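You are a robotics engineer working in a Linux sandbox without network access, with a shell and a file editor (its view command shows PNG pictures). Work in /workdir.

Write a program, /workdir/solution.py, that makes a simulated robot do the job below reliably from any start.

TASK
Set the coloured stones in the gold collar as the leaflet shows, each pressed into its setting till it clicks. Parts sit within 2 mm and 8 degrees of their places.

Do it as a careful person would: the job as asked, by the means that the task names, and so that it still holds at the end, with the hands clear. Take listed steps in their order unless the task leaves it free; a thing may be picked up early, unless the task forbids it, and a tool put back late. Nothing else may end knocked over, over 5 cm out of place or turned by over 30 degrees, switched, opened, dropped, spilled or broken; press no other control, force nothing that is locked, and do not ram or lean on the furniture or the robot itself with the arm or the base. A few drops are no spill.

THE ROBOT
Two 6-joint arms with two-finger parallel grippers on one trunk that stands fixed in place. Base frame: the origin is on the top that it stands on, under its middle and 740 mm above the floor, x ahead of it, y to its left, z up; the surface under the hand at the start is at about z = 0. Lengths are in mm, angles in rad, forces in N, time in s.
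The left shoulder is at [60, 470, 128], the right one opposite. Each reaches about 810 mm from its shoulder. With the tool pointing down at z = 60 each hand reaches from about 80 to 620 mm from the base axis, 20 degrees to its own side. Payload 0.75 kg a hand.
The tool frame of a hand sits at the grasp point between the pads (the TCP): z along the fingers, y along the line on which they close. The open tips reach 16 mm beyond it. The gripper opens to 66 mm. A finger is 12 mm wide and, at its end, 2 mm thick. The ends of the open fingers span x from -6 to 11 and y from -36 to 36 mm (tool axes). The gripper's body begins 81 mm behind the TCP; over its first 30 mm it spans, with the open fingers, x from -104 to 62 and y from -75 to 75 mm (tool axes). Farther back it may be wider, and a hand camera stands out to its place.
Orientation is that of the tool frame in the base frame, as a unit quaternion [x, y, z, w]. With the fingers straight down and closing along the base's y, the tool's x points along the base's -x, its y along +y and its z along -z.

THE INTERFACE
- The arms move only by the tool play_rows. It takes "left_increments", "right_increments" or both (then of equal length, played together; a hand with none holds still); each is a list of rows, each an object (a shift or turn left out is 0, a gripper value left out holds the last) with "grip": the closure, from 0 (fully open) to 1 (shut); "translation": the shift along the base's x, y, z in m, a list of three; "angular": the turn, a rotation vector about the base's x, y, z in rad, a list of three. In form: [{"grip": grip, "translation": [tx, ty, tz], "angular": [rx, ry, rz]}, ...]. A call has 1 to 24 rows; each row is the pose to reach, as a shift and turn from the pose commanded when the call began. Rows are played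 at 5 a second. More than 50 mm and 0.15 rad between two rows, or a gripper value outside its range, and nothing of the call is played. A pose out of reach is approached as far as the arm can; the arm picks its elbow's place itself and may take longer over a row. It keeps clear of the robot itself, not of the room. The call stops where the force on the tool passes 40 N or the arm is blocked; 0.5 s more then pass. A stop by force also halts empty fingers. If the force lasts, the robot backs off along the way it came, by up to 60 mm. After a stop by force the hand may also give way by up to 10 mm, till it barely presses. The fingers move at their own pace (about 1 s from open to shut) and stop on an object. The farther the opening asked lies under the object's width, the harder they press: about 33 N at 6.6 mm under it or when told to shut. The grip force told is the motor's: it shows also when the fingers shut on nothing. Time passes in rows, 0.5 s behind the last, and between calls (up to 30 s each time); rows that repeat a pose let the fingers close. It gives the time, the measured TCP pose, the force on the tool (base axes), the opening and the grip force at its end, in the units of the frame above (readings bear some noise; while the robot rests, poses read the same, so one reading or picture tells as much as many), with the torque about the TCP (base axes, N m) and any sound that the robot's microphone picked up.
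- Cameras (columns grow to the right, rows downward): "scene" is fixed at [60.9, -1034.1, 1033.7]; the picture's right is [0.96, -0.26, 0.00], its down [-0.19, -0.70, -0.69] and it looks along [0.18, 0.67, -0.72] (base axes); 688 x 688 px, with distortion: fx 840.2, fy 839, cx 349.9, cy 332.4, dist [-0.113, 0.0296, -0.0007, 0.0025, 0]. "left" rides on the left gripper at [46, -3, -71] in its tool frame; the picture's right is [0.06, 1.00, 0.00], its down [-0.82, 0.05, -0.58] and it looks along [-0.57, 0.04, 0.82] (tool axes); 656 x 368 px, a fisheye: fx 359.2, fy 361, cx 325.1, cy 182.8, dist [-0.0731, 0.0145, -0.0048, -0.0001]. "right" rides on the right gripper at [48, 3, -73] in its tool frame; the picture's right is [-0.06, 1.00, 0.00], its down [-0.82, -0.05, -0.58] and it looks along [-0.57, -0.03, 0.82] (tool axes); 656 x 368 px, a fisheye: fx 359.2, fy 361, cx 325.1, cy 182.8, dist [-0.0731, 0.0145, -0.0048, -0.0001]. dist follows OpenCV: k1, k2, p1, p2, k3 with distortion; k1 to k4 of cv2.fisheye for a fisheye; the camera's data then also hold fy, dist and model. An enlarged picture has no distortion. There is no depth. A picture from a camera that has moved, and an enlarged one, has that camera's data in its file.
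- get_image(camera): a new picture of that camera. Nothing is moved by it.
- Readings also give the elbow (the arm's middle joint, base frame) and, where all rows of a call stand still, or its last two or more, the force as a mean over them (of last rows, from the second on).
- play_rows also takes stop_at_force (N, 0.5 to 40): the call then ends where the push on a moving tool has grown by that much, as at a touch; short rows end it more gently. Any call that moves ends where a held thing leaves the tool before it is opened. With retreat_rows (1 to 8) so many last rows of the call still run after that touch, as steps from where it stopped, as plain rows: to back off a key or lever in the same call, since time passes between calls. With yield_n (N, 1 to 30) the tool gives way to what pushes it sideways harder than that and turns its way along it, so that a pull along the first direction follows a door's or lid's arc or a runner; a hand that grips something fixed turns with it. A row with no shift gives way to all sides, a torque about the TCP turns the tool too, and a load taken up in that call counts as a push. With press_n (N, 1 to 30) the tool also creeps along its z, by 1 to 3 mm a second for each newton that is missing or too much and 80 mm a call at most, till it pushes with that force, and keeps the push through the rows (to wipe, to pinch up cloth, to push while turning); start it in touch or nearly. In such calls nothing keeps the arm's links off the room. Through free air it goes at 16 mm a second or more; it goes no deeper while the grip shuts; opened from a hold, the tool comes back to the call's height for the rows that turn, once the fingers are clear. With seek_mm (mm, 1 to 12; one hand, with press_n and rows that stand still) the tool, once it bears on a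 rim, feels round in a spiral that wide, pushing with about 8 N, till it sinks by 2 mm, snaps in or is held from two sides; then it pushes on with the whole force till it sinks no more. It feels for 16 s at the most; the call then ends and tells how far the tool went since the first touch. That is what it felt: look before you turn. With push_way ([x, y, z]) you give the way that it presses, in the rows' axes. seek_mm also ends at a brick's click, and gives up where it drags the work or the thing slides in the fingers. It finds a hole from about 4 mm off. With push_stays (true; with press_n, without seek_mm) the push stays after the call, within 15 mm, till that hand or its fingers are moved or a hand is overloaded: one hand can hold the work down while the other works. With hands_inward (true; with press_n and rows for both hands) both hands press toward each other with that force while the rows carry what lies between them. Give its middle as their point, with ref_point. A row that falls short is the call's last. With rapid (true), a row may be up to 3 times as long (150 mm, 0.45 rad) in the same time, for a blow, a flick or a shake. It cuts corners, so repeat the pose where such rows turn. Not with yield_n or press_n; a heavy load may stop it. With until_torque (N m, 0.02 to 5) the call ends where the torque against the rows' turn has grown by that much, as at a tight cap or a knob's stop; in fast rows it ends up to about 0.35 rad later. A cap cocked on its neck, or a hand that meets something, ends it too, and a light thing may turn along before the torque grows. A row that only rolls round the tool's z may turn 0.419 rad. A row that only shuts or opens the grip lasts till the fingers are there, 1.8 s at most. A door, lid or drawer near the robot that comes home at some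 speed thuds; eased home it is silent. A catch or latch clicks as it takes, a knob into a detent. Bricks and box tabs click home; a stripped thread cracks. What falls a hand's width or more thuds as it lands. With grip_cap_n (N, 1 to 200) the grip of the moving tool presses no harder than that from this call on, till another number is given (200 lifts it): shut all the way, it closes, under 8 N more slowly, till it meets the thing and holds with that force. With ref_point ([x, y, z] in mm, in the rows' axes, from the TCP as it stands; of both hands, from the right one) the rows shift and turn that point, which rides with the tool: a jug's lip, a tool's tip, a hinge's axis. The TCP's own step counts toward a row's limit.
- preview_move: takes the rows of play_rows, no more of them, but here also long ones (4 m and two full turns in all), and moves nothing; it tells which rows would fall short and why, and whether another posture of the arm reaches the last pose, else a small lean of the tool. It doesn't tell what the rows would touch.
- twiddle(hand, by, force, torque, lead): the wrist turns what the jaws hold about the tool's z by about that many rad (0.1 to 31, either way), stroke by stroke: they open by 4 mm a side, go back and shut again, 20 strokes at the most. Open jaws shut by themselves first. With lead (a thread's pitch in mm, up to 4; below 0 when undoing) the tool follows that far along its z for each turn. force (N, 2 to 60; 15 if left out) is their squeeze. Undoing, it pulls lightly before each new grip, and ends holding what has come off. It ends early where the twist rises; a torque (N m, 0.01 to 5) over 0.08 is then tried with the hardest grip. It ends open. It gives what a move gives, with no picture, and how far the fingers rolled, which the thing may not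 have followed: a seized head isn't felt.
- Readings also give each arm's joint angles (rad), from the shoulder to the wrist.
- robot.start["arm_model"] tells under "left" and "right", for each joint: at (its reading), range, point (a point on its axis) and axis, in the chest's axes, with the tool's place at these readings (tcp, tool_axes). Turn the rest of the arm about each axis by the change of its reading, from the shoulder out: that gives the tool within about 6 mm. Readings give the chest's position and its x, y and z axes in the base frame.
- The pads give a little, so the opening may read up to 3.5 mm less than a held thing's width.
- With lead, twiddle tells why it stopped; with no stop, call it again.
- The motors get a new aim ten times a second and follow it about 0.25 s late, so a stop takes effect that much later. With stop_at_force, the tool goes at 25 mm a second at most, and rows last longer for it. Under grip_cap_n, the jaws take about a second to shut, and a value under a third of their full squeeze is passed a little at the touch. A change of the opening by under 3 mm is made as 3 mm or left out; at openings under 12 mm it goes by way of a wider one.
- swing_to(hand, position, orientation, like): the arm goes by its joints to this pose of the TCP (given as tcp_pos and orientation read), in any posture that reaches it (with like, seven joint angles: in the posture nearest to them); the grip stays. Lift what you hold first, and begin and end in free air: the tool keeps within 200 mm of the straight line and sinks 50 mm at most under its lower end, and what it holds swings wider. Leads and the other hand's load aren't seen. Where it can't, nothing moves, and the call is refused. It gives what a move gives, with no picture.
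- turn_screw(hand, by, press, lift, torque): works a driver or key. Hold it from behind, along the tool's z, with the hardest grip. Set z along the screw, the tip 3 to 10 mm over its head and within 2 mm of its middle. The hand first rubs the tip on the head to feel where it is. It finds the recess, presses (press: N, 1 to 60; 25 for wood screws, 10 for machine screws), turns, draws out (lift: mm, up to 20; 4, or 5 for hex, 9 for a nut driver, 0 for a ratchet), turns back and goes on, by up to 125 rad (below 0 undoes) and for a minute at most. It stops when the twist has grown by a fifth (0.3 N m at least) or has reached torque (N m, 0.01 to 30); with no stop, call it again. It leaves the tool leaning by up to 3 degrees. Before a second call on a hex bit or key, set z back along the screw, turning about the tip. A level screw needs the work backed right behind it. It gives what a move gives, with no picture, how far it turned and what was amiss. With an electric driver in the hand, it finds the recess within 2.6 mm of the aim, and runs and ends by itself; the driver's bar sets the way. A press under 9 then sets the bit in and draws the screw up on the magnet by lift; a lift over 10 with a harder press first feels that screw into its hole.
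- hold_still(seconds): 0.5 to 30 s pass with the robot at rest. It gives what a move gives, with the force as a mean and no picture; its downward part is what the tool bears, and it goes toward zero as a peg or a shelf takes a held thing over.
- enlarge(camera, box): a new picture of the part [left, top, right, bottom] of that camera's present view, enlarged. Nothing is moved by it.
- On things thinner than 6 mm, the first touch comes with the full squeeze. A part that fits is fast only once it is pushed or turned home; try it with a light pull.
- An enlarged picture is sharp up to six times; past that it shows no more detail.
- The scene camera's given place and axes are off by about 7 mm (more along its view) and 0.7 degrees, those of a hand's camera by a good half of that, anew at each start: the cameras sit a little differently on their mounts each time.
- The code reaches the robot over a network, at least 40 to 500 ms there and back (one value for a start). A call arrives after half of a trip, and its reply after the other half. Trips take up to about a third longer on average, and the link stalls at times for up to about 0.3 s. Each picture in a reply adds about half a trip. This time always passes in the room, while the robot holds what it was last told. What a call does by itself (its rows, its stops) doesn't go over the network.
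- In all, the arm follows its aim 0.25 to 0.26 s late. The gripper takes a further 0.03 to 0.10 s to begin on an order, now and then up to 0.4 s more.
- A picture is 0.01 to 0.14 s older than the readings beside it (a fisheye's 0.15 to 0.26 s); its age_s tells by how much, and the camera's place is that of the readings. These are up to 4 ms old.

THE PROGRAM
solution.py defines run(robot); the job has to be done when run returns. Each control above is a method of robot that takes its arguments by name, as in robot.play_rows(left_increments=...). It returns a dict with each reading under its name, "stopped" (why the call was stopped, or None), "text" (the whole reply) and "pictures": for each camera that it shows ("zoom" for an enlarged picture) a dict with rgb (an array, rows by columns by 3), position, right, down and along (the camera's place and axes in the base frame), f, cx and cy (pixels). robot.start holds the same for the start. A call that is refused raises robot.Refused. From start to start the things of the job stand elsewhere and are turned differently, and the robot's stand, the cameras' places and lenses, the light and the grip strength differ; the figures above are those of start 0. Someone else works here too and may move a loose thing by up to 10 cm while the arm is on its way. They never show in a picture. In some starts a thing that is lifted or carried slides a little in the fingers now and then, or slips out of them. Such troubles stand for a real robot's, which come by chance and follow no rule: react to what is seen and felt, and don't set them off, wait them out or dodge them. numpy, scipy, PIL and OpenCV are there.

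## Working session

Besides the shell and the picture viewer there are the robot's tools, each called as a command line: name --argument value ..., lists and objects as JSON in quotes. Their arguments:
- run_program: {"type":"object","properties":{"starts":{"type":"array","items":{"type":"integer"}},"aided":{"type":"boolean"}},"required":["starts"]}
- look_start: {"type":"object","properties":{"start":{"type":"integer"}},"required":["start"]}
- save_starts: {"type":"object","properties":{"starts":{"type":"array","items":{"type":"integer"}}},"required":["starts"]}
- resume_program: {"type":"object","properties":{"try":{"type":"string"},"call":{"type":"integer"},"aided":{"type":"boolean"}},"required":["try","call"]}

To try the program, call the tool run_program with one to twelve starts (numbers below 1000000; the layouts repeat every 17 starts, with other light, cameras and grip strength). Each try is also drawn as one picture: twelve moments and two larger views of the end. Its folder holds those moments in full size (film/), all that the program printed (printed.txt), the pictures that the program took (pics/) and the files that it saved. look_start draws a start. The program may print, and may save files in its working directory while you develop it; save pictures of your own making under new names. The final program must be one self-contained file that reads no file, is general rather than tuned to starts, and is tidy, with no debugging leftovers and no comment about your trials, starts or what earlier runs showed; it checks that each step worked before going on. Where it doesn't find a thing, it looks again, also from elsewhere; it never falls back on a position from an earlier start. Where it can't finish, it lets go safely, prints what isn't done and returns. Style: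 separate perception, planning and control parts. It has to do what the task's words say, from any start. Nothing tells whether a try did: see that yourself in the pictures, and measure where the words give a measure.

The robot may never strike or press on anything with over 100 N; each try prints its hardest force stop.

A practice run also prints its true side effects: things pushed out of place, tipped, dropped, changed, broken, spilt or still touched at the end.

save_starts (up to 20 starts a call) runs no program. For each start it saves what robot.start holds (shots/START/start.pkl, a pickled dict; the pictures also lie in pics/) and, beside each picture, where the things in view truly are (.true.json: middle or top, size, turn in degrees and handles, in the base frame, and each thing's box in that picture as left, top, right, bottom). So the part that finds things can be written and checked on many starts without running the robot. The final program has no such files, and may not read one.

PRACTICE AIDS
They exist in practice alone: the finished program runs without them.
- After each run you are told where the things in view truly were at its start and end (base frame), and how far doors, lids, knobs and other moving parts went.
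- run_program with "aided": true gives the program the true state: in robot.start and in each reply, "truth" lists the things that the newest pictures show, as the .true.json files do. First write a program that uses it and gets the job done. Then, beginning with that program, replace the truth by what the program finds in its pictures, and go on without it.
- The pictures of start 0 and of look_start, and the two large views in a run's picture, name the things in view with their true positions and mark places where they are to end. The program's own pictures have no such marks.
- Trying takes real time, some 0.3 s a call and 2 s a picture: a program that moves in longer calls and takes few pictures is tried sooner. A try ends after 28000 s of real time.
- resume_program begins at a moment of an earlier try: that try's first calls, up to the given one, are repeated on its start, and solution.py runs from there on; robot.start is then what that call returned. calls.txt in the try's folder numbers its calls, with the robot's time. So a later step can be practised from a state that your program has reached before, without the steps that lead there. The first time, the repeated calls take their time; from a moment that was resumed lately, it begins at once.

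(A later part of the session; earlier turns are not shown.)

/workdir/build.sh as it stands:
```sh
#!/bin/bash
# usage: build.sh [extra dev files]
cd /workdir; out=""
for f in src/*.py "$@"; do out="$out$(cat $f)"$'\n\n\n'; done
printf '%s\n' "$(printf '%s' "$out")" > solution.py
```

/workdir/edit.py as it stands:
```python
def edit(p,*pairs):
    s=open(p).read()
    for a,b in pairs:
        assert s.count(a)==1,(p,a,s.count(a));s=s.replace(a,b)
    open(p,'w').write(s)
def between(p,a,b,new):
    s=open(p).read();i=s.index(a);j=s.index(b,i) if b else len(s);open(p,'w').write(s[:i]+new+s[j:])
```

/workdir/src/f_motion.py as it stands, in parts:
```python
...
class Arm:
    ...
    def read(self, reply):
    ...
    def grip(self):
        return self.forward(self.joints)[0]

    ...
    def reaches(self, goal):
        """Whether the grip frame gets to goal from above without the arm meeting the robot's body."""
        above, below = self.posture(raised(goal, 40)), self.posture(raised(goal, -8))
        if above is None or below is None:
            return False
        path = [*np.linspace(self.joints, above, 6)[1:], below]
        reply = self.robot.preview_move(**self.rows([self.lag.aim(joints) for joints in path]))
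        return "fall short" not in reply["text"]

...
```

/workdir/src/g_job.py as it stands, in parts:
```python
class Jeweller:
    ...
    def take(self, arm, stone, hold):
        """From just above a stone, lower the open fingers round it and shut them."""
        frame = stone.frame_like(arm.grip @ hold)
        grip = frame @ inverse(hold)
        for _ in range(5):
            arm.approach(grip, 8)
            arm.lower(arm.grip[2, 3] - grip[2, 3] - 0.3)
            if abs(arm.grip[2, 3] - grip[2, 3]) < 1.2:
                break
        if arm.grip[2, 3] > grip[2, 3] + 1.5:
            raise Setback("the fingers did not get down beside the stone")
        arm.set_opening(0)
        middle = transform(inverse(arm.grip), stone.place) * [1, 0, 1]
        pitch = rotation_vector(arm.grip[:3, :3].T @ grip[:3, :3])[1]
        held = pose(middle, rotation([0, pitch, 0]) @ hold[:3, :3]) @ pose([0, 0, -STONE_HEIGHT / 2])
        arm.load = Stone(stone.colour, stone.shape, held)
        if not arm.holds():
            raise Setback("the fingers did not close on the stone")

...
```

```bash
cd /workdir && sed -n 420,520p runs/022_start3/dev.txt | cut -c1-420; sed -n 668,680p runs/022_start3/calls.txt | cut -c1-200
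```

```text
    push 8 33.7 True
>> teal oval stone at +33 degrees: clicked
 [99] call 668 right sight_stone ('red oval stone', [219.0, -415.0, 10.0], 37.0, 0)
  rec red [ 217. -413.   10.] ('oval', array([ 217.2, -412.9,    3.7]), 128, 0.0)
   TEXT 669 ["right hand would fall short: row 6 (row 6: the arm would meet the robot's body; short by 40.0 mm and 0.017 rad; no clear posture reaches the last pose from here; it does with the tool turned by [-0.14, 0.209, 0.0] rad about the base axes)"]
   TEXT 670 ['right hand would fall short: row 5, 6 (row 5: joint 6 at its end (1 is at the shoulder); short by 2.0 mm and 1.344 rad; no clear posture reaches the last pose from here; it does with the tool turned by [-0.14, 0.209, 0.017] rad about the base axes)']
   TEXT 672 ["right hand out of reach, approached as far as the arm can: row 7 (row 7: the arm would meet the robot's body; short by 0.0 mm and 0.105 rad)"]
>> red oval stone at -11 degrees: the right arm was stopped: out of reach
  move off [-2.47 -1.4  -3.62 -0.04  0.67  0.14] rise
  move off [-3.25 -1.37 -2.64 -0.02  0.89  0.04] rise
  move off [-2.02  4.9  -1.6   0.41 -0.9   0.61] park
 [100] call 678 left sight_stone ('red oval stone', [245.0, 142.0, 10.0], 1.0, 0)
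  rec red [235. 145.  10.] ('oval', array([235.2, 146.6,   2.9]), 92, 0.03)
  move off [-1.65  2.75 -2.55  1.62  0.6   0.14] pick
 [101] call 681 left sight_stone ('red oval stone', [245.0, 142.0, 10.0], 1.0, 0)
  rec red [235. 145.  10.] ('oval', array([235.1, 146. ,   3. ]), 92, 0.11)
  lined [ 0.01 -0.52  0.  ] call 685
  lowered 7.5 [-150.7    94.23  -15.12] 1.3 take
  lined [-0.52 -0.13  0.  ] call 690
  lowered 6.7 [-148.89   94.25  -14.23] 3.3 take
  move off [-2.17  3.39 -0.68  1.28  0.23 -0.12] approach
  lined [-0.41  0.1   0.  ] call 696
  lowered 7.4 [-148.75   94.29  -13.13] 3.0 take
  picked red oval stone [1.44 0.   4.03] 16.3 call 698
  lowered 6.3 [-46.39  24.85  -2.94] 3.3 put_down
 [102] call 712 right sight_stone ('red oval stone', [201.0, -17.0, 24.0], -19.0, 0)
  rec red [193. -12.  24.] ('oval', array([192.6, -11.8,  18.5]), 71, 0.0)
 [103] call 715 right sight_stone ('red oval stone', [201.0, -17.0, 24.0], -19.0, 0)
  rec red [193. -12.  24.] ('oval', array([192.6, -12.1,  19. ]), 72, 0.0)
  lined [-0.05 -0.19  0.  ] call 718
  lowered 8.3 [-48.84  26.06   2.49] 1.6 take
  picked red oval stone [1.13 0.   4.35] 16.3 call 720
 [104] call 723 right measure_load ('red oval stone', [277.0, -126.0, 49.0], -79.0, 0)
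  load (array([-1.12, -0.03, -0.3 ]), array([-0.  , -0.02, -0.07]))
 [105] call 725 right insert ('red oval stone', [214.0, -138.0, 47.0], -79.0, 0)
  collar [-0.09  0.34  0.31  0.05 -0.01  0.05] 245 0.96
  lined [0.37 0.03 0.  ] call 729
 [106] call 730 right insert ('red oval stone', [213.0, -139.0, 35.0], -79.0, 1)
  collar [-0.23  0.38  0.24  0.07  0.07  0.04] 216 0.97
  lined [0.08 0.1  0.  ] call 735
  lowered 10.6 [-0.38 -0.14  1.24] 8.8 insert
 [107] call 737 right sits ('red oval stone', [213.0, -140.0, 28.0], -79.0, 0)
  collar [-0.01  0.53  0.02  0.07  0.18  0.04] 202 0.96
  SITS oval [-0.19 -0.32  1.26] gripz 5.0
 [108] call 741 right go_over ('red oval stone', [213.0, -140.0, 28.0], -77.0, 0)
  collar [-0.07  0.18  0.34  0.01  0.08 -0.01] 226 0.94
  lined [-0.1   0.51  0.  ] call 743
  lowered 9.8 [ 0.31 -0.31 13.83] 12.5 press_home
   TEXT 745 ['heard: snap']
    push 18 33.7 True
    push 11 33.9 True
>> red oval stone at -11 degrees: clicked
 [109] call 751 right survey 
 [110] call 752 right survey 
  rec red [ 219. -410.   10.] ('oval', array([ 222.4, -411.2,    1.3]), 128, 0.02)
   TEXT 753 ["right hand would fall short: row 6 (row 6: the arm would meet the robot's body; short by 34.0 mm and 0.017 rad; no clear posture reaches the last pose from here; it does with the tool turned by [-0.14, 0.227, 0.0] rad about the base axes)"]
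   TEXT 754 ["right hand would fall short: row 6 (row 6: the arm would meet the robot's body; short by 38.0 mm and 0.017 rad; no clear posture reaches the last pose from here; it does with the tool turned by [-0.262, 0.052, 0.0] rad about the base axes)"]
 [111] call 757 right sight_stone ('red oval stone', [219.0, -415.0, 10.0], 37.0, 0)
  rec red [ 218. -412.   10.] ('oval', array([ 217.9, -411.8,    3.5]), 128, 0.0)
   TEXT 758 ["right hand would fall short: row 6 (row 6: the arm would meet the robot's body; short by 36.0 mm and 0.017 rad; no clear posture reaches the last pose from here; it does with the tool turned by [-0.14, 0.209, 0.0] rad about the base axes)"]
   TEXT 759 ["right hand would fall short: row 6 (row 6: the arm would meet the robot's body; short by 39.0 mm and 0.017 rad; no clear posture reaches the last pose from here; it does with the tool turned by [-0.262, 0.052, 0.0] rad about the base axes)"]
 [112] call 762 right sight_stone ('red oval stone', [219.0, -415.0, 10.0], 37.0, 0)
  rec red [ 217. -411.   10.] ('oval', array([ 217.7, -411. ,    3.9]), 128, 0.0)
  lined [-0.4  -0.63  0.  ] call 763
  lowered 8.3 [-191.63  -91.49  -11.76] 1.8 take
  picked red oval stone [1.16 0.   5.27] 23.5 call 765
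  lowered 7.6 [-45.01  23.71  -2.43] 6.9 put_down
 [113] call 776 right sight_stone ('red oval stone', [202.0, -20.0, 24.0], 37.0, 0)
  rec red [194. -16.  24.] ('oval', array([194.3, -16.1,  18.4]), 129, 0.0)
 [114] call 779 right sight_stone ('red oval stone', [202.0, -20.0, 24.0], 37.0, 0)
  rec red [194. -15.  24.] ('oval', array([194.2, -15. ,  18.9]), 129, 0.0)
  lined [0.22 0.29 0.  ] call 784
  lowered 8.2 [-45.06  22.74   1.2 ] 2.1 take
  lined [ 0.17 -0.51  0.  ] call 789
  lowered 7.0 [-45.53  24.53   1.98] -0.4 take
  picked red oval stone [-0.34 -0.    2.56] 16.3 call 791
 [115] call 794 right measure_load ('red oval stone', [279.0, -114.0, 46.0], 79.0, 0)
  load (array([ 0.1 , -0.19, -0.23]), array([-0.  , -0.02,  0.19]))
 [116] call 797 right insert ('red oval stone', [212.0, -100.0, 47.0], 79.0, 0)
  collar [ 0.09  0.29  0.03 -0.11  0.26 -0.01] 196 0.96
  lined [ 0.02 -0.52  0.  ] call 799
 [117] call 800 right insert ('red oval stone', [213.0, -99.0, 34.0], 79.0, 1)
  collar [ 0.16  0.35  0.3  -0.02  0.13  0.02] 181 0.99
  lined [ 0.28 -0.04  0.  ] call 806
  lowered 10.2 [-0.18 -0.02  1.44] 7.8 insert
 [118] call 808 right sits ('red oval stone', [213.0, -100.0, 28.0], 79.0, 0)
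  collar [-0.33  0.45  0.04 -0.01  0.11  0.06] 176 0.99
  SITS oval [-0.13 -0.45  1.52] gripz 3.1
 [119] call 812 right go_over ('red oval stone', [213.0, -100.0, 28.0], 79.0, 0)
  collar [ 0.08  0.18  0.33 -0.03  0.04  0.01] 188 0.91
  lined [ 0.16 -0.15  0.  ] call 813
  lowered 9.9 [-0.42  0.93 13.89] 11.5 press_home
    push 16 34.9 False
    push 18 34.7 False
   TEXT 817 ['heard: snap']
    push 24 33.9 True
    push 10 34.1 True
>> red oval stone at +11 degrees: clicked
>> All stones are set and have clicked.
real 1881 cpu 64
668 1068.4 s enlarge
669 1068.9 s preview_move
670 1069.0 s preview_move
671 1069.2 s preview_move
672 1071.3 s play_rows
673 1072.8 s play_rows
674 1074.3 s play_rows
675 1078.2 s play_rows
676 1078.3 s preview_move
677 1082.6 s play_rows
678 1082.8 s enlarge
679 1083.2 s preview_move
680 1084.9 s play_rows
```

View /workdir/runs/022_start3/film.png

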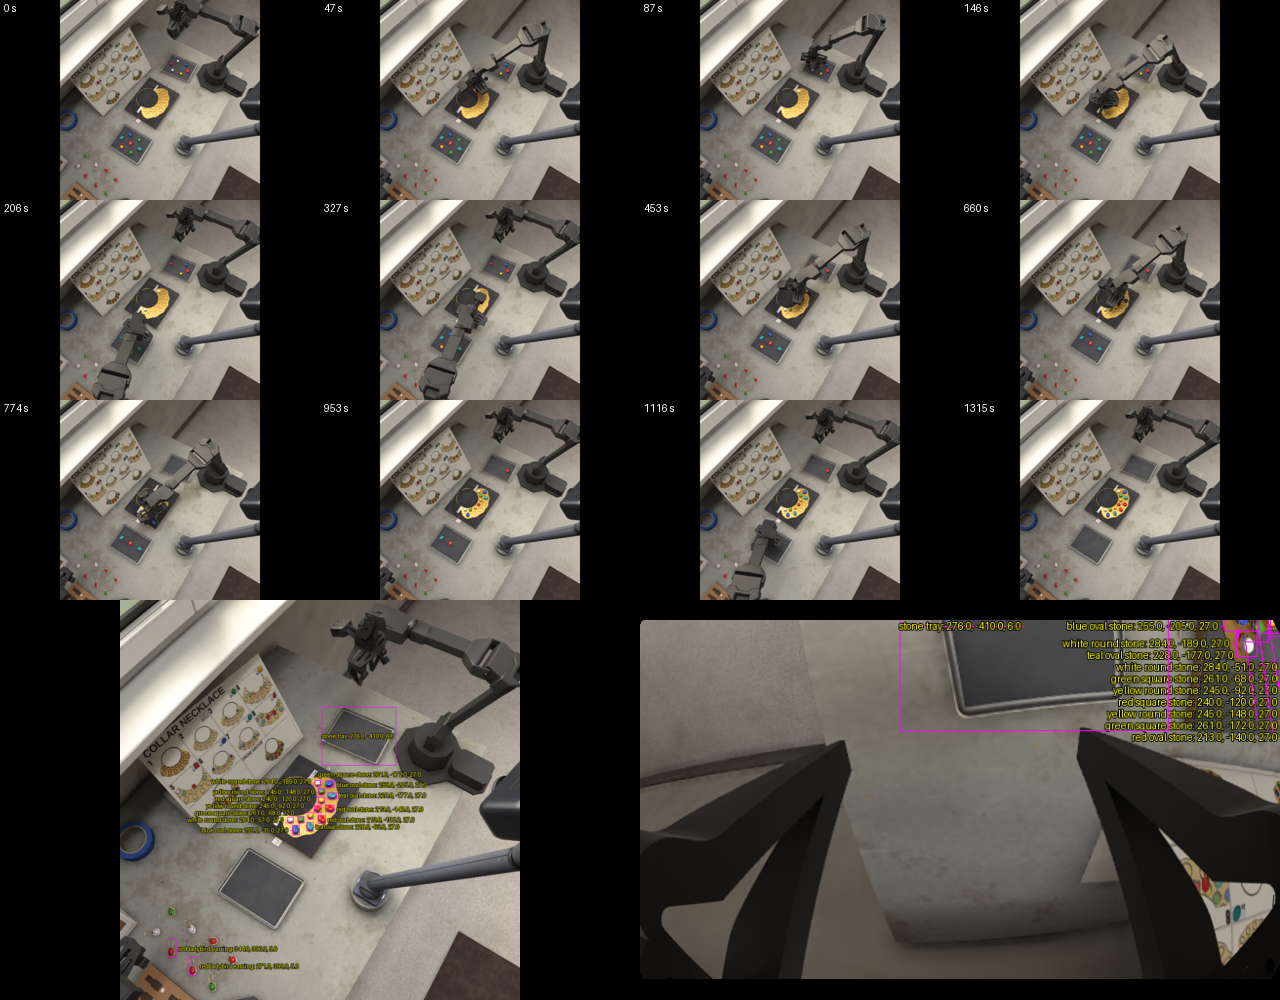

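```bash
cd /workdir && cat > tmp/e1.py <<'E'
from edit import *
edit('src/g_job.py',("            if abs(arm.grip[2, 3] - grip[2, 3]) < 1.2:\n","            if -1.8 < arm.grip[2, 3] - grip[2, 3] < 1.2:\n"))
edit('src/f_motion.py',("np.linspace(self.joints, above, 6)[1:]","np.linspace(self.joints, above, 14)[1:]"))
E
PYTHONPATH=. python tmp/e1.py && ./build.sh dev.py && python -c "import ast;ast.parse(open('solution.py').read())"
```

```text
(no output)
```

run_program --starts '[103,214,325,436,547,658,769,880]' --aided true

```text
start 103: the program ran to its end; ended at 1241 s after 782 calls; force stops 0; side effects: none; picture: runs/023_start103/film.png
truly, at the start (base frame, mm): white round stone middle [292.0, -309.0, 10.0], turned -107.0 degrees; green square stone middle [371.0, 206.0, 10.0], turned 94.0 degrees; yellow round stone middle [429.0, 211.0, 10.0], turned 31.0 degrees; red square stone middle [300.0, -356.0, 10.0], turned -73.0 degrees; yellow round stone middle [239.0, -284.0, 10.0], turned -37.0 degrees; green square stone middle [377.0, 129.0, 10.0], turned 89.0 degrees; white round stone middle [258.0, -379.0, 10.0], turned 46.0 degrees; blue oval stone middle [434.0, 133.0, 10.0], turned 66.0 degrees; teal oval stone middle [460.0, 174.0, 10.0], turned -15.0 degrees; red oval stone middle [403.0, 170.0, 10.0], turned 3.0 degrees; red oval stone middle [197.0, -307.0, 10.0], turned 6.0 degrees; teal oval stone middle [346.0, 166.0, 10.0], turned -75.0 degrees; blue oval stone middle [206.0, -355.0, 10.0], turned -15.0 degrees; white ladybird earring middle [409.0, 447.0, 5.0], turned -48.0 degrees; red ladybird earring middle [344.0, 446.0, 5.0], turned -132.0 degrees; green ladybird earring middle [412.0, 373.0, 5.0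], turned -109.0 degrees
truly, at the end (base frame, mm): white round stone middle [284.0, -2.0, 27.0], turned -106.0 degrees; green square stone middle [261.0, -18.0, 27.0], turned 136.0 degrees; yellow round stone middle [245.0, -42.0, 27.0], turned 33.0 degrees; red square stone middle [240.0, -70.0, 27.0], turned -92.0 degrees; yellow round stone middle [245.0, -98.0, 27.0], turned -37.0 degrees; green square stone middle [261.0, -122.0, 27.0], turned 44.0 degrees; white round stone middle [284.0, -139.0, 27.0], turned 47.0 degrees; blue oval stone middle [255.0, 15.0, 27.0], turned 36.0 degrees; teal oval stone middle [228.0, -13.0, 27.0], turned -123.0 degrees; red oval stone middle [213.0, -50.0, 27.0], turned 76.0 degrees; red oval stone middle [213.0, -90.0, 27.0], turned -84.0 degrees; teal oval stone middle [228.0, -127.0, 27.0], turned -59.0 degrees; blue oval stone middle [255.0, -155.0, 27.0], turned -33.0 degrees; red ladybird earring middle [344.0, 446.0, 5.0], turned -132.0 degrees; red ladybird earring middle [271.0, 449.0, 5.0], turned -129.0 degrees; white ladybird earring middle [339.0, 379.0, 5.0], turned -102.0 degrees
All stones are set and have clicked.

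start 214: the program ran to its end; ended at 1250 s after 746 calls; force stops 0; side effects: none; picture: runs/023_start214/film.png
truly, at the start (base frame, mm): white round stone middle [300.0, -286.0, 10.0], turned -95.0 degrees; green square stone middle [240.0, 238.0, 10.0], turned 79.0 degrees; yellow round stone middle [297.0, 227.0, 10.0], turned 17.0 degrees; red square stone middle [318.0, -330.0, 10.0], turned -61.0 degrees; yellow round stone middle [244.0, -272.0, 10.0], turned -25.0 degrees; green square stone middle [226.0, 161.0, 10.0], turned 75.0 degrees; white round stone middle [282.0, -361.0, 10.0], turned 58.0 degrees; blue oval stone middle [283.0, 151.0, 10.0], turned 52.0 degrees; teal oval stone middle [318.0, 184.0, 10.0], turned -30.0 degrees; red oval stone middle [262.0, 194.0, 10.0], turned -12.0 degrees; red oval stone middle [207.0, -303.0, 10.0], turned 18.0 degrees; teal oval stone middle [206.0, 205.0, 10.0], turned -89.0 degrees; blue oval stone middle [225.0, -348.0, 10.0], turned -4.0 degrees; white ladybird earring middle [409.0, 447.0, 5.0], turned -48.0 degrees; red ladybird earring middle [344.0, 446.0, 5.0], turned -132.0 degrees; stone tray middle [263.0, -317.0, 6.0], turned -104.0 degrees
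truly, at the end (base frame, mm): white round stone middle [284.0, -2.0, 27.0], turned -95.0 degrees; green square stone middle [261.0, -18.0, 27.0], turned 46.0 degrees; yellow round stone middle [245.0, -42.0, 27.0], turned 16.0 degrees; red square stone middle [240.0, -70.0, 27.0], turned 0.0 degrees; yellow round stone middle [245.0, -98.0, 27.0], turned -25.0 degrees; green square stone middle [261.0, -122.0, 27.0], turned 44.0 degrees; white round stone middle [284.0, -139.0, 27.0], turned 57.0 degrees; blue oval stone middle [255.0, 15.0, 27.0], turned 35.0 degrees; teal oval stone middle [228.0, -13.0, 27.0], turned -123.0 degrees; red oval stone middle [213.0, -50.0, 27.0], turned -103.0 degrees; red oval stone middle [213.0, -90.0, 27.0], turned 102.0 degrees; teal oval stone middle [228.0, -127.0, 27.0], turned -57.0 degrees; blue oval stone middle [255.0, -155.0, 27.0], turned -35.0 degrees; red ladybird earring middle [344.0, 446.0, 5.0], turned -132.0 degrees; green ladybird earring middle [207.0, 451.0, 5.0], turned -127.0 degrees; red ladybird earring middle [274.0, 376.0, 5.0], turned -67.0 degrees
All stones are set and have clicked.

start 325: the program crashed; ended at 165 s after 104 calls; force stops 0; side effects: none; picture: runs/023_start325/film.png
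truly, at the start (base frame, mm): white round stone middle [338.0, -325.0, 10.0], turned -94.0 degrees; green square stone middle [259.0, 216.0, 10.0], turned 121.0 degrees; yellow round stone middle [309.0, 246.0, 10.0], turned 58.0 degrees; red square stone middle [357.0, -369.0, 10.0], turned -60.0 degrees; yellow round stone middle [282.0, -312.0, 10.0], turned -24.0 degrees; green square stone middle [299.0, 149.0, 10.0], turned 116.0 degrees; white round stone middle [321.0, -401.0, 10.0], turned 59.0 degrees; blue oval stone middle [348.0, 178.0, 10.0], turned 93.0 degrees; teal oval stone middle [353.0, 226.0, 10.0], turned 11.0 degrees; red oval stone middle [304.0, 197.0, 10.0], turned 29.0 degrees; red oval stone middle [246.0, -344.0, 10.0], turned 19.0 degrees; teal oval stone middle [255.0, 168.0, 10.0], turned -48.0 degrees; blue oval stone middle [265.0, -388.0, 10.0], turned -3.0 degrees; stone tray middle [302.0, -357.0, 6.0], turned -103.0 degrees; stone tray middle [304.0, 197.0, 6.0], turned -59.0 degrees; leaflet middle [533.0, -202.0, 133.0], turned -92.0 degrees
truly, at the end (base frame, mm): white round stone middle [284.0, -2.0, 27.0], turned -79.0 degrees; green square stone middle [259.0, 216.0, 10.0], turned 121.0 degrees; yellow round stone middle [309.0, 246.0, 10.0], turned 58.0 degrees; red square stone middle [357.0, -369.0, 10.0], turned -60.0 degrees; yellow round stone middle [282.0, -312.0, 10.0], turned -24.0 degrees; green square stone middle [299.0, 149.0, 10.0], turned 116.0 degrees; white round stone middle [284.0, -139.0, 27.0], turned 57.0 degrees; blue oval stone middle [348.0, 178.0, 10.0], turned 93.0 degrees; teal oval stone middle [353.0, 226.0, 10.0], turned 11.0 degrees; red oval stone middle [304.0, 197.0, 10.0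], turned 29.0 degrees; red oval stone middle [246.0, -344.0, 10.0], turned 19.0 degrees; teal oval stone middle [255.0, 168.0, 10.0], turned -48.0 degrees; blue oval stone middle [265.0, -388.0, 10.0], turned -3.0 degrees; stone tray middle [302.0, -357.0, 6.0], turned -103.0 degrees; stone tray middle [304.0, 197.0, 6.0], turned -59.0 degrees; leaflet middle [533.0, -202.0, 133.0], turned -92.0 degrees
 <module>
  File "solution.py", line 1531, in run
    try: JOB.work()
         ~~~~~~~~^^
  File "solution.py", line 1132, in work
    self.fill(setting)
    ~~~~~~~~~^^^^^^^^^
  File "solution.py", line 1140, in fill
    stone = self.find(setting.kind)
  File "solution.py", line 1261, in find
    self.survey(self.places[-1])
    ~~~~~~~~~~~^^^^^^^^^^^^^^^^^
  File "solution.py", line 1279, in survey
    self.use(arm)
    ~~~~~~~~^^^^^
  File "solution.py", line 1164, in use
    self.calibrate(arm)
    ~~~~~~~~~~~~~~^^^^^
  File "solution.py", line 1229, in calibrate
    grip = plan_view(arm, self.collar, bib, height, ahead + turn)
  File "solution.py", line 745, in plan_view
    return cheapest(arm, collar, options)
  File "solution.py", line 729, in cheapest
    return next((grip for _, grip in ranked if arm.reaches(grip)), None)
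  File "solution.py", line 729, in <genexpr>
    return next((grip for _, grip in ranked if arm.reaches(grip)), None)
                                               ~~~~~~~~~~~^^^^^^
  File "solution.py", line 991, in reaches
    reply = self.robot.preview_move(**self.rows([self.lag.aim(joints) for joints in path]))
                                      ~~~~~~~~~^^^^^^^^^^^^^^^^^^^^^^^^^^^^^^^^^^^^^^^^^^^
  File "solution.py", line 1013, in rows
    steps = [difference(self.kinematics.forward(aim)[0], origin) for aim in aims]
             ~~~~~~~~~~^^^^^^^^^^^^^^^^^^^^^^^^^^^^^^^^^^^^^^^^^
  File "solution.py", line 75, in difference
    return np.r_[goal[:3, 3] - frame[:3, 3], rotation_vector(goal[:3, :3] @ frame[:3, :3].T)]
                                             ~~~~~~~~~~~~~~~^^^^^^^^^^^^^^^^^^^^^^^^^^^^^^^^
  File "solution.py", line 27, in rotation_vector
    return Rotation.from_matrix(matrix).as_rotvec()
           ~~~~~~~~~~~~~~~~~~~~^^^^^^^^
  File "scipy/spatial/transform/_rotation.pyx", line 1159, in scipy.spatial.transform._rotation.Rotation.from_matrix
    u, s, vh = gufunc(a, signature=signature)
               ~~~~~~^^^^^^^^^^^^^^^^^^^^^^^^
    raise LinAlgError("SVD did not converge")
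numpy.linalg.LinAlgError: SVD did not converge

start 436: the program ran to its end; ended at 1375 s after 814 calls; force stops 0; side effects: none; picture: runs/023_start436/film.png
truly, at the start (base frame, mm): white round stone middle [289.0, -274.0, 10.0], turned -89.0 degrees; green square stone middle [136.0, 227.0, 10.0], turned 125.0 degrees; yellow round stone middle [184.0, 260.0, 10.0], turned 62.0 degrees; red square stone middle [312.0, -316.0, 10.0], turned -55.0 degrees; yellow round stone middle [231.0, -267.0, 10.0], turned -19.0 degrees; green square stone middle [181.0, 163.0, 10.0], turned 120.0 degrees; white round stone middle [279.0, -351.0, 10.0], turned 64.0 degrees; blue oval stone middle [228.0, 196.0, 10.0], turned 97.0 degrees; teal oval stone middle [229.0, 244.0, 10.0], turned 15.0 degrees; red oval stone middle [182.0, 211.0, 10.0], turned 34.0 degrees; red oval stone middle [199.0, -302.0, 10.0], turned 24.0 degrees; teal oval stone middle [136.0, 179.0, 10.0], turned -44.0 degrees; blue oval stone middle [221.0, -344.0, 10.0], turned 3.0 degrees; white ladybird earring middle [409.0, 447.0, 5.0], turned -48.0 degrees; red ladybird earring middle [344.0, 446.0, 5.0], turned -132.0 degrees; green ladybird earring middle [412.0, 373.0, 5.0], turned -109.0 degrees
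truly, at the end (base frame, mm): white round stone middle [284.0, -139.0, 27.0], turned -88.0 degrees; green square stone middle [261.0, -18.0, 27.0], turned 136.0 degrees; yellow round stone middle [245.0, -42.0, 27.0], turned 62.0 degrees; red square stone middle [240.0, -70.0, 27.0], turned 1.0 degrees; yellow round stone middle [245.0, -98.0, 27.0], turned -18.0 degrees; green square stone middle [261.0, -122.0, 27.0], turned 134.0 degrees; white round stone middle [284.0, -2.0, 27.0], turned 51.0 degrees; blue oval stone middle [255.0, 15.0, 27.0], turned 34.0 degrees; teal oval stone middle [228.0, -127.0, 27.0], turned -56.0 degrees; red oval stone middle [213.0, -50.0, 27.0], turned 78.0 degrees; red oval stone middle [213.0, -90.0, 27.0], turned 103.0 degrees; teal oval stone middle [228.0, -13.0, 27.0], turned -123.0 degrees; blue oval stone middle [255.0, -155.0, 27.0], turned -35.0 degrees; green ladybird earring middle [207.0, 451.0, 5.0], turned -127.0 degrees; green ladybird earring middle [412.0, 373.0, 5.0], turned -109.0 degrees; stone tray middle [255.0, -309.0, 6.0], turned -97.0 degrees
white round stone at -66 degrees: the stone is not where it was
white round stone at +66 degrees: the stone met the bezel's rim
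All stones are set and have clicked.

start 547: the program ran to its end; ended at 1216 s after 846 calls; force stops 0; side effects: none; picture: runs/023_start547/film.png
truly, at the start (base frame, mm): white round stone middle [301.0, -368.0, 10.0], turned -76.0 degrees; green square stone middle [214.0, 180.0, 10.0], turned 92.0 degrees; yellow round stone middle [272.0, 182.0, 10.0], turned 30.0 degrees; red square stone middle [333.0, -405.0, 10.0], turned -42.0 degrees; yellow round stone middle [244.0, -374.0, 10.0], turned -6.0 degrees; green square stone middle [217.0, 102.0, 10.0], turned 88.0 degrees; white round stone middle [309.0, -446.0, 10.0], turned 77.0 degrees; blue oval stone middle [275.0, 104.0, 10.0], turned 64.0 degrees; teal oval stone middle [302.0, 145.0, 10.0], turned -17.0 degrees; red oval stone middle [245.0, 142.0, 10.0], turned 1.0 degrees; red oval stone middle [219.0, -415.0, 10.0], turned 37.0 degrees; teal oval stone middle [188.0, 140.0, 10.0], turned -77.0 degrees; blue oval stone middle [251.0, -452.0, 10.0], turned 15.0 degrees; leaflet middle [554.0, 610.0, 133.0], turned -90.0 degrees; white ladybird earring middle [409.0, 397.0, 5.0], turned -48.0 degrees; red ladybird earring middle [344.0, 396.0, 5.0], turned -132.0 degrees
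truly, at the end (base frame, mm): white round stone middle [284.0, -52.0, 27.0], turned -75.0 degrees; green square stone middle [261.0, -68.0, 27.0], turned 136.0 degrees; yellow round stone middle [245.0, -92.0, 27.0], turned 30.0 degrees; red square stone middle [240.0, -120.0, 27.0], turned 90.0 degrees; yellow round stone middle [245.0, -148.0, 27.0], turned -7.0 degrees; green square stone middle [261.0, -172.0, 27.0], turned 44.0 degrees; white round stone middle [284.0, -189.0, 27.0], turned 76.0 degrees; blue oval stone middle [255.0, -35.0, 27.0], turned 35.0 degrees; teal oval stone middle [228.0, -63.0, 27.0], turned -123.0 degrees; red oval stone middle [213.0, -140.0, 27.0], turned -78.0 degrees; red oval stone middle [213.0, -100.0, 27.0], turned 78.0 degrees; teal oval stone middle [228.0, -177.0, 27.0], turned -57.0 degrees; blue oval stone middle [255.0, -205.0, 27.0], turned -37.0 degrees; stone tray middle [276.0, -410.0, 6.0], turned -85.0 degrees; red ladybird earring middle [271.0, 399.0, 5.0], turned -129.0 degrees; green ladybird earring middle [207.0, 401.0, 5.0], turned -127.0 degrees
yellow round stone at +22 degrees: the fingers did not get down beside the stone
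yellow round stone at +22 degrees: the fingers did not get down beside the stone
yellow round stone at +22 degrees: the fingers did not get down beside the stone
red oval stone at -11 degrees: the stone is not where it was
All stones are set and have clicked.

start 658: the program ran to its end; ended at 1130 s after 789 calls; force stops 0; side effects: none; picture: runs/023_start658/film.png
truly, at the start (base frame, mm): white round stone middle [308.0, -383.0, 10.0], turned -79.0 degrees; green square stone middle [135.0, 100.0, 10.0], turned 105.0 degrees; yellow round stone middle [191.0, 115.0, 10.0], turned 43.0 degrees; red square stone middle [338.0, -421.0, 10.0], turned -45.0 degrees; yellow round stone middle [250.0, -386.0, 10.0], turned -9.0 degrees; green square stone middle [156.0, 25.0, 10.0], turned 101.0 degrees; white round stone middle [312.0, -461.0, 10.0], turned 74.0 degrees; blue oval stone middle [212.0, 40.0, 10.0], turned 77.0 degrees; teal oval stone middle [228.0, 85.0, 10.0], turned -4.0 degrees; red oval stone middle [173.0, 70.0, 10.0], turned 14.0 degrees; red oval stone middle [224.0, -426.0, 10.0], turned 34.0 degrees; teal oval stone middle [118.0, 55.0, 10.0], turned -64.0 degrees; blue oval stone middle [254.0, -464.0, 10.0], turned 12.0 degrees; leaflet middle [554.0, 560.0, 133.0], turned -90.0 degrees; white ladybird earring middle [409.0, 347.0, 5.0], turned -48.0 degrees; red ladybird earring middle [344.0, 346.0, 5.0], turned -132.0 degrees
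truly, at the end (base frame, mm): white round stone middle [284.0, -102.0, 27.0], turned -78.0 degrees; green square stone middle [261.0, -118.0, 27.0], turned 136.0 degrees; yellow round stone middle [245.0, -142.0, 27.0], turned 42.0 degrees; red square stone middle [240.0, -170.0, 27.0], turned -180.0 degrees; yellow round stone middle [245.0, -198.0, 27.0], turned -10.0 degrees; green square stone middle [261.0, -222.0, 27.0], turned 134.0 degrees; white round stone middle [284.0, -239.0, 27.0], turned 74.0 degrees; blue oval stone middle [255.0, -85.0, 27.0], turned 35.0 degrees; teal oval stone middle [228.0, -227.0, 27.0], turned -55.0 degrees; red oval stone middle [213.0, -150.0, 27.0], turned 79.0 degrees; red oval stone middle [213.0, -190.0, 27.0], turned 104.0 degrees; teal oval stone middle [228.0, -113.0, 27.0], turned -121.0 degrees; blue oval stone middle [255.0, -255.0, 27.0], turned -34.0 degrees; stone tray middle [281.0, -424.0, 6.0], turned -88.0 degrees; drying card middle [275.0, 560.0, 6.0], turned -90.0 degrees; red ladybird earring middle [344.0, 346.0, 5.0], turned -132.0 degrees
teal oval stone at +33 degrees: no such stone was found
All stones are set and have clicked.

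start 769: the program ran to its end; ended at 1171 s after 757 calls; force stops 0; side effects: none; picture: runs/023_start769/film.png
truly, at the start (base frame, mm): white round stone middle [359.0, -316.0, 10.0], turned -88.0 degrees; green square stone middle [241.0, 258.0, 10.0], turned 65.0 degrees; yellow round stone middle [294.0, 234.0, 10.0], turned 3.0 degrees; red square stone middle [382.0, -358.0, 10.0], turned -55.0 degrees; yellow round stone middle [301.0, -309.0, 10.0], turned -18.0 degrees; green square stone middle [208.0, 187.0, 10.0], turned 61.0 degrees; white round stone middle [350.0, -393.0, 10.0], turned 65.0 degrees; blue oval stone middle [261.0, 163.0, 10.0], turned 37.0 degrees; teal oval stone middle [303.0, 186.0, 10.0], turned -44.0 degrees; red oval stone middle [251.0, 210.0, 10.0], turned -26.0 degrees; red oval stone middle [269.0, -345.0, 10.0], turned 25.0 degrees; teal oval stone middle [199.0, 234.0, 10.0], turned -104.0 degrees; blue oval stone middle [292.0, -387.0, 10.0], turned 3.0 degrees; white ladybird earring middle [409.0, 447.0, 5.0], turned -48.0 degrees; red ladybird earring middle [344.0, 446.0, 5.0], turned -132.0 degrees; green ladybird earring middle [412.0, 373.0, 5.0], turned -109.0 degrees
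truly, at the end (base frame, mm): white round stone middle [284.0, -1.0, 27.0], turned -57.0 degrees; green square stone middle [261.0, -18.0, 27.0], turned 46.0 degrees; yellow round stone middle [245.0, -42.0, 27.0], turned 5.0 degrees; red square stone middle [240.0, -70.0, 27.0], turned 179.0 degrees; yellow round stone middle [245.0, -98.0, 27.0], turned -16.0 degrees; green square stone middle [261.0, -122.0, 27.0], turned 44.0 degrees; white round stone middle [284.0, -139.0, 27.0], turned 50.0 degrees; blue oval stone middle [255.0, 15.0, 27.0], turned 35.0 degrees; teal oval stone middle [228.0, -13.0, 27.0], turned -123.0 degrees; red oval stone middle [213.0, -50.0, 27.0], turned -101.0 degrees; red oval stone middle [213.0, -90.0, 27.0], turned 101.0 degrees; teal oval stone middle [228.0, -127.0, 27.0], turned -56.0 degrees; blue oval stone middle [255.0, -155.0, 27.0], turned -34.0 degrees; stone tray middle [325.0, -351.0, 6.0], turned -97.0 degrees; green ladybird earring middle [412.0, 373.0, 5.0], turned -109.0 degrees; drying card middle [275.0, 660.0, 6.0], turned -90.0 degrees
teal oval stone at -33 degrees: the stone is not where it was
All stones are set and have clicked.

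start 880: the program ran to its end; ended at 1242 s after 757 calls; force stops 0; side effects: none; picture: runs/023_start880/film.png
truly, at the start (base frame, mm): white round stone middle [263.0, -277.0, 10.0], turned -74.0 degrees; green square stone middle [251.0, 257.0, 10.0], turned 98.0 degrees; yellow round stone middle [308.0, 265.0, 10.0], turned 35.0 degrees; red square stone middle [296.0, -312.0, 10.0], turned -40.0 degrees; yellow round stone middle [206.0, -284.0, 10.0], turned -4.0 degrees; green square stone middle [262.0, 180.0, 10.0], turned 93.0 degrees; white round stone middle [274.0, -354.0, 10.0], turned 79.0 degrees; blue oval stone middle [319.0, 187.0, 10.0], turned 70.0 degrees; teal oval stone middle [341.0, 230.0, 10.0], turned -12.0 degrees; red oval stone middle [285.0, 222.0, 10.0], turned 7.0 degrees; red oval stone middle [183.0, -327.0, 10.0], turned 39.0 degrees; teal oval stone middle [229.0, 214.0, 10.0], turned -71.0 degrees; blue oval stone middle [216.0, -362.0, 10.0], turned 18.0 degrees; white ladybird earring middle [409.0, 447.0, 5.0], turned -48.0 degrees; red ladybird earring middle [344.0, 446.0, 5.0], turned -132.0 degrees; green ladybird earring middle [412.0, 373.0, 5.0], turned -109.0 degrees
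truly, at the end (base frame, mm): white round stone middle [284.0, -2.0, 27.0], turned -74.0 degrees; green square stone middle [261.0, -18.0, 27.0], turned 136.0 degrees; yellow round stone middle [245.0, -42.0, 27.0], turned 35.0 degrees; red square stone middle [240.0, -70.0, 27.0], turned 0.0 degrees; yellow round stone middle [245.0, -98.0, 27.0], turned -5.0 degrees; green square stone middle [261.0, -122.0, 27.0], turned 136.0 degrees; white round stone middle [284.0, -139.0, 27.0], turned 78.0 degrees; blue oval stone middle [255.0, 15.0, 27.0], turned 35.0 degrees; teal oval stone middle [228.0, -13.0, 27.0], turned -123.0 degrees; red oval stone middle [213.0, -50.0, 27.0], turned 79.0 degrees; red oval stone middle [213.0, -90.0, 27.0], turned 101.0 degrees; teal oval stone middle [228.0, -127.0, 27.0], turned -56.0 degrees; blue oval stone middle [255.0, -155.0, 27.0], turned -34.0 degrees; red ladybird earring middle [344.0, 446.0, 5.0], turned -132.0 degrees; red ladybird earring middle [271.0, 449.0, 5.0], turned -129.0 degrees; white ladybird earring middle [339.0, 379.0, 5.0], turned -102.0 degrees
All stones are set and have clicked.
```

```bash
cd /workdir && cut -c1-250 runs/023_start325/dev.txt | tail -32; tail -20 runs/023_start325/calls.txt; head -c 1500 runs/023_start325/printed.txt
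```

```text
  rec white [ 348. -334.   10.] ('round', array([ 348.4, -334. ,    3.8]), -1, 0.0)
 [13] call 67 right sight_stone ('white round stone', [338.0, -325.0, 10.0], -94.0, 0)
  rec white [ 349. -334.   10.] ('round', array([ 348.7, -333.9,    4.4]), 0, 0.0)
  lined [-0.44  0.3   0.  ] call 70
  lowered 7.4 [ -93.32 -165.74  -11.95] 3.3 take
  picked white round stone [ 0.6  -0.    4.47] 14.7 call 72
 [14] call 75 right measure_load ('white round stone', [299.0, -37.0, 47.0], -79.0, 1)
  load (array([-0.89,  0.25, -0.85]), array([ 0.01, -0.01,  0.03]))
 [15] call 77 right insert ('white round stone', [283.0, -2.0, 48.0], -79.0, 1)
  collar [ 0.92 -0.84  0.42 -0.19  0.35  0.07] 190 0.7
  lined [-0.47 -0.2   0.  ] call 79
 [16] call 80 right insert ('white round stone', [286.0, -1.0, 37.0], -79.0, 1)
  collar [ 0.09 -0.2   0.29 -0.29  0.09  0.09] 177 0.6
  lined [-0.03  0.16  0.  ] call 82
  lowered 13.1 [ 0.   -0.39  1.49] 6.0 insert
 [17] call 84 right sits ('white round stone', [284.0, -2.0, 28.0], -79.0, 0)
  collar [ 0.36 -0.21  0.11 -0.19 -0.05  0.11] 163 0.55
  SITS round [ 0.85 -0.46  1.12] gripz 5.1
 [18] call 88 right go_over ('white round stone', [284.0, -2.0, 28.0], -79.0, 0)
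  collar [-0.06  0.    0.5   0.06  0.18  0.07] 217 0.72
  lined [0.45 0.64 0.  ] call 92
  lowered 10.5 [-0.03 -0.71 14.81] 4.9 press_home
    push 10 35.7 False
   TEXT 95 ['heard: snap']
    push 13 34.4 True
    push 5 34.5 True
>> white round stone at +66 degrees: clicked
  move off [-18.53  -2.66   2.6    0.83   1.52  -0.03] calibrate
 [19] call 104 left calibrate 
  fingers [-7.09  1.18  3.84] 0.96
  collar [-17.95  -8.96  -6.23  -2.29   0.02  -3.37] 598 0.79
real 219 cpu 6
85 131.9 s play_rows
86 133.4 s play_rows
87 135.1 s play_rows
88 135.3 s get_image
89 137.2 s play_rows
90 139.3 s play_rows
91 141.4 s play_rows
92 143.6 s play_rows
93 145.2 s play_rows
94 146.3 s play_rows
95 147.5 s play_rows
96 148.4 s play_rows
97 149.9 s play_rows
98 151.5 s play_rows
99 157.1 s play_rows
100 158.0 s play_rows
101 158.2 s preview_move
102 163.8 s play_rows
103 165.0 s play_rows
104 165.2 s get_image
solution.py:925: RuntimeWarning: invalid value encountered in sqrt
  most = 3 * np.sqrt(np.diag(expected))
numpy/linalg/_linalg.py:2431: RuntimeWarning: invalid value encountered in det
  r = _umath_linalg.det(a, signature=signature)
Traceback (most recent call last):
  File "solution.py", line 1531, in run
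    try: JOB.work()
         ~~~~~~~~^^
  File "solution.py", line 1132, in work
    self.fill(setting)
    ~~~~~~~~~^^^^^^^^^
  File "solution.py", line 1140, in fill
    stone = self.find(setting.kind)
  File "solution.py", line 1261, in find
    self.survey(self.places[-1])
    ~~~~~~~~~~~^^^^^^^^^^^^^^^^^
  File "solution.py", line 1279, in survey
    self.use(arm)
    ~~~~~~~~^^^^^
  File "solution.py", line 1164, in use
    self.calibrate(arm)
    ~~~~~~~~~~~~~~^^^^^
  File "solution.py", line 1229, in calibrate
    grip = plan_view(arm, self.collar, bib, height, ahead + turn)
  File "solution.py", line 745, in plan_view
    return cheapest(arm, collar, options)
  File "solution.py", line 729, in cheapest
    return next((grip for _, grip in ranked if arm.reaches(grip)), None)
  File "solution.py", line 729, in <genexpr>
    return next((grip for _, grip in ran
```

```bash
cd /workdir && grep -n -B16 -A3 -E "^>> .*(did not get)" runs/023_start547/dev.txt | cut -c1-200 | head -80; echo; grep -n -B60 -A12 -E "^>> .*(no such)" runs/023_start658/dev.txt | cut -c1-200
```

```text
215-  lowered 6.3 [-44.71  26.39  -2.14] 6.9 put_down
216- [51] call 309 right sight_stone ('yellow round stone', [204.0, -16.0, 24.0], 30.0, 0)
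217-  rec yellow [227. -36.  24.] ('round', array([227.6, -35.8,  18.4]), -4, 0.0)
218-  move off [ 1.   -4.27  0.71 -1.04 -0.53  0.06] pick
219- [52] call 312 right sight_stone ('yellow round stone', [204.0, -16.0, 24.0], 30.0, 0)
220-  rec yellow [228. -36.  24.] ('round', array([228. , -35.6,  19. ]), 1, 0.0)
221-  lined [0.36 0.5  0.  ] call 316
222-  lowered 6.9 [-45.01  27.45   4.38] 2.7 take
223-  lined [-0.32 -0.55  0.  ] call 321
224-  lowered 7.8 [-45.22  28.48   5.16] 3.0 take
225-  lined [0.12 0.41 0.  ] call 323
226-  lowered 8.0 [-45.11  27.95   5.36] 2.4 take
227-  lined [-0.22  0.23  0.  ] call 325
228-  lowered 8.0 [-44.91  28.06   4.28] 3.0 take
229-  lined [-0.1   0.34  0.  ] call 327
230-  lowered 7.4 [-44.98  27.99   4.58] 4.8 take
231:>> yellow round stone at +22 degrees: the fingers did not get down beside the stone
232- [53] call 332 right survey 
233- [54] call 333 right survey 
234-  rec yellow [229. -36.  24.] ('round', array([229.5, -35.7,  17. ]), -6, 0.05)
--
236-  rec teal [215. 121.  10.] ('oval', array([216.8, 123.4,   1.6]), 13, 0.02)
237-  rec blue [305.  80.  10.] None
238- [56] call 337 right sight_stone ('yellow round stone', [204.0, -16.0, 24.0], 30.0, 0)
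239-  rec yellow [228. -36.  24.] ('round', array([227.7, -36. ,  18.6]), -1, 0.0)
240- [57] call 340 right sight_stone ('yellow round stone', [204.0, -16.0, 24.0], 30.0, 0)
241-  rec yellow [228. -36.  24.] ('round', array([228. , -35.7,  18.7]), -2, 0.0)
242-  lined [-0.56 -0.18  0.  ] call 343
243-  lowered 7.5 [-45.39  28.24   4.52] 2.6 take
244-  lined [-0.47  0.3   0.  ] call 346
245-  lowered 7.5 [-44.8   28.34   4.53] 2.3 take
246-  lined [-0.26  0.08  0.  ] call 349
247-  lowered 5.3 [-44.47  27.26   4.45] 0.9 take
248-  lined [ 0.55 -0.43  0.  ] call 354
249-  lowered 8.1 [-45.86  28.33   5.2 ] 2.4 take
250-  lined [-0.36  0.    0.  ] call 357
251-  lowered 7.1 [-45.43  27.57   4.43] 3.8 take
252:>> yellow round stone at +22 degrees: the fingers did not get down beside the stone
253- [58] call 362 right survey 
254- [59] call 363 right survey 
255-  rec yellow [228. -36.  24.] ('round', array([228.9, -35.9,  18.3]), 3, 0.09)
--
257-  rec teal [215. 121.  10.] ('oval', array([216.6, 123.2,   1.7]), 13, 0.02)
258-  rec blue [306.  79.  10.] None
259- [61] call 367 right sight_stone ('yellow round stone', [204.0, -16.0, 24.0], 30.0, 0)
260-  rec yellow [227. -36.  24.] ('round', array([226.8, -35.6,  18.5]), -2, 0.0)
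261- [62] call 370 right sight_stone ('yellow round stone', [204.0, -16.0, 24.0], 30.0, 0)
262-  rec yellow [228. -35.  24.] ('round', array([227.8, -35.5,  19. ]), 0, 0.0)
263-  lined [ 0.25 -0.17  0.  ] call 372
264-  lowered 7.0 [-45.95  28.44   5.12] 3.7 take
265-  lined [0.29 0.18 0.  ] call 375
266-  lowered 6.2 [-45.84  27.7    5.43] 3.8 take
267-  lined [-0.04  0.2   0.  ] call 377
268-  lowered 7.8 [-45.22  27.74   4.65] 2.0 take
269-  lined [0.04 0.64 0.  ] call 379
270-  lowered 7.4 [-45.38  27.39   4.54] 2.3 take
271-  lined [-0.13  0.05  0.  ] call 381
272-  lowered 7.2 [-45.36  28.87   4.83] 4.2 take
273:>> yellow round stone at +22 degrees: the fingers did not get down beside the stone
274- [63] call 386 right survey 
275- [64] call 387 right survey 
276-  rec yellow [229. -36.  24.] ('round', array([229.2, -35.6,  18.2]), -4, 0.08)

352- [84] call 489 right insert ('green square stone', [261.0, -222.0, 27.0], 134.0, 0)
353-  collar [ 0.14  0.4   0.4  -0.09  0.13 -0.  ] 169 0.77
354-  lined [-0.28  0.06  0.  ] call 495
355-  lowered 9.9 [0.28 0.47 1.48] 8.5 insert
356- [85] call 497 right sits ('green square stone', [261.0, -222.0, 27.0], 134.0, 0)
357-  collar [ 0.03  0.33 -0.03 -0.06  0.06  0.06] 161 0.77
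358-  SITS oval [-0.16 -0.46  1.29] gripz 3.6
359- [86] call 501 right go_over ('green square stone', [261.0, -222.0, 27.0], 134.0, 0)
360-  collar [ 0.13  0.31  0.45 -0.09 -0.08  0.  ] 202 0.81
361-  lined [ 0.18 -0.23  0.  ] call 502
362-  lowered 10.7 [ 0.84  0.13 13.89] 15.7 press_home
363-    push 18 34.8 False
364-    push 21 34.7 False
365-   TEXT 506 ['heard: snap']
366-    push 30 33.9 True
367-    push 16 34.0 True
368->> teal oval stone at -33 degrees: clicked
369- [87] call 512 right survey 
370- [88] call 513 right survey 
371-  rec red [ 255. -435.   10.] ('oval', array([ 258.7, -435.6,    1. ]), 125, 0.02)
372-  move off [4.09 3.21 0.49 0.26 0.   0.1 ] survey
373- [89] call 516 right survey 
374- [90] call 517 right survey 
375- [91] call 518 right survey 
376- [92] call 522 left survey 
377- [93] call 523 left survey 
378-  rec red [195.  60.  10.] ('oval', array([196.3,  59.6,   2.1]), 106, 0.0)
379- [94] call 526 left survey 
380- [95] call 527 left survey 
381- [96] call 531 right survey 
382- [97] call 532 right survey 
383- [98] call 533 right survey 
384- [99] call 536 right survey 
385- [100] call 537 right survey 
386- [101] call 538 right survey 
387- [102] call 539 right survey 
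388- [103] call 542 right survey 
389- [104] call 543 right survey 
390- [105] call 546 right survey 
391- [106] call 547 right survey 
392-  move off [ 4.23 -0.78 -1.56  0.07 -1.11 -0.09] survey
393- [107] call 551 right survey 
394- [108] call 554 right survey 
395- [109] call 558 left survey 
396- [110] call 559 left survey 
397-  rec red [283. 264.  10.] None
398-  rec red [279. 348.  10.] None
399-  rec red [214. 270.  10.] None
400- [111] call 562 left survey 
401- [112] call 563 left survey 
402-  rec red [282. 261.  10.] None
403- [113] call 564 left survey 
404-  rec green [419. 270.  10.] None
405- [114] call 568 right survey 
406- [115] call 569 right survey 
407-  rec red [ 255. -436.   10.] ('oval', array([ 256.8, -436.3,    1.3]), 125, 0.0)
408- [116] call 573 left survey 
409- [117] call 574 left survey 
410-  rec red [196.  59.  10.] ('oval', array([196.6,  58.6,   2. ]), 106, 0.0)
411- [118] call 575 left survey 
412:>> teal oval stone at +33 degrees: no such stone was found
413- [119] call 579 right survey 
414- [120] call 580 right survey 
415-  rec red [ 255. -435.   10.] ('oval', array([ 258.5, -435.5,    1.4]), 125, 0.0)
416- [121] call 583 right survey 
417- [122] call 584 right survey 
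418- [123] call 585 right survey 
419- [124] call 589 left survey 
420- [125] call 590 left survey 
421-  rec red [195.  60.  10.] ('oval', array([196.4,  59.7,   2. ]), 105, 0.0)
422- [126] call 593 left survey 
423- [127] call 594 left survey 
424- [128] call 595 left survey 
```

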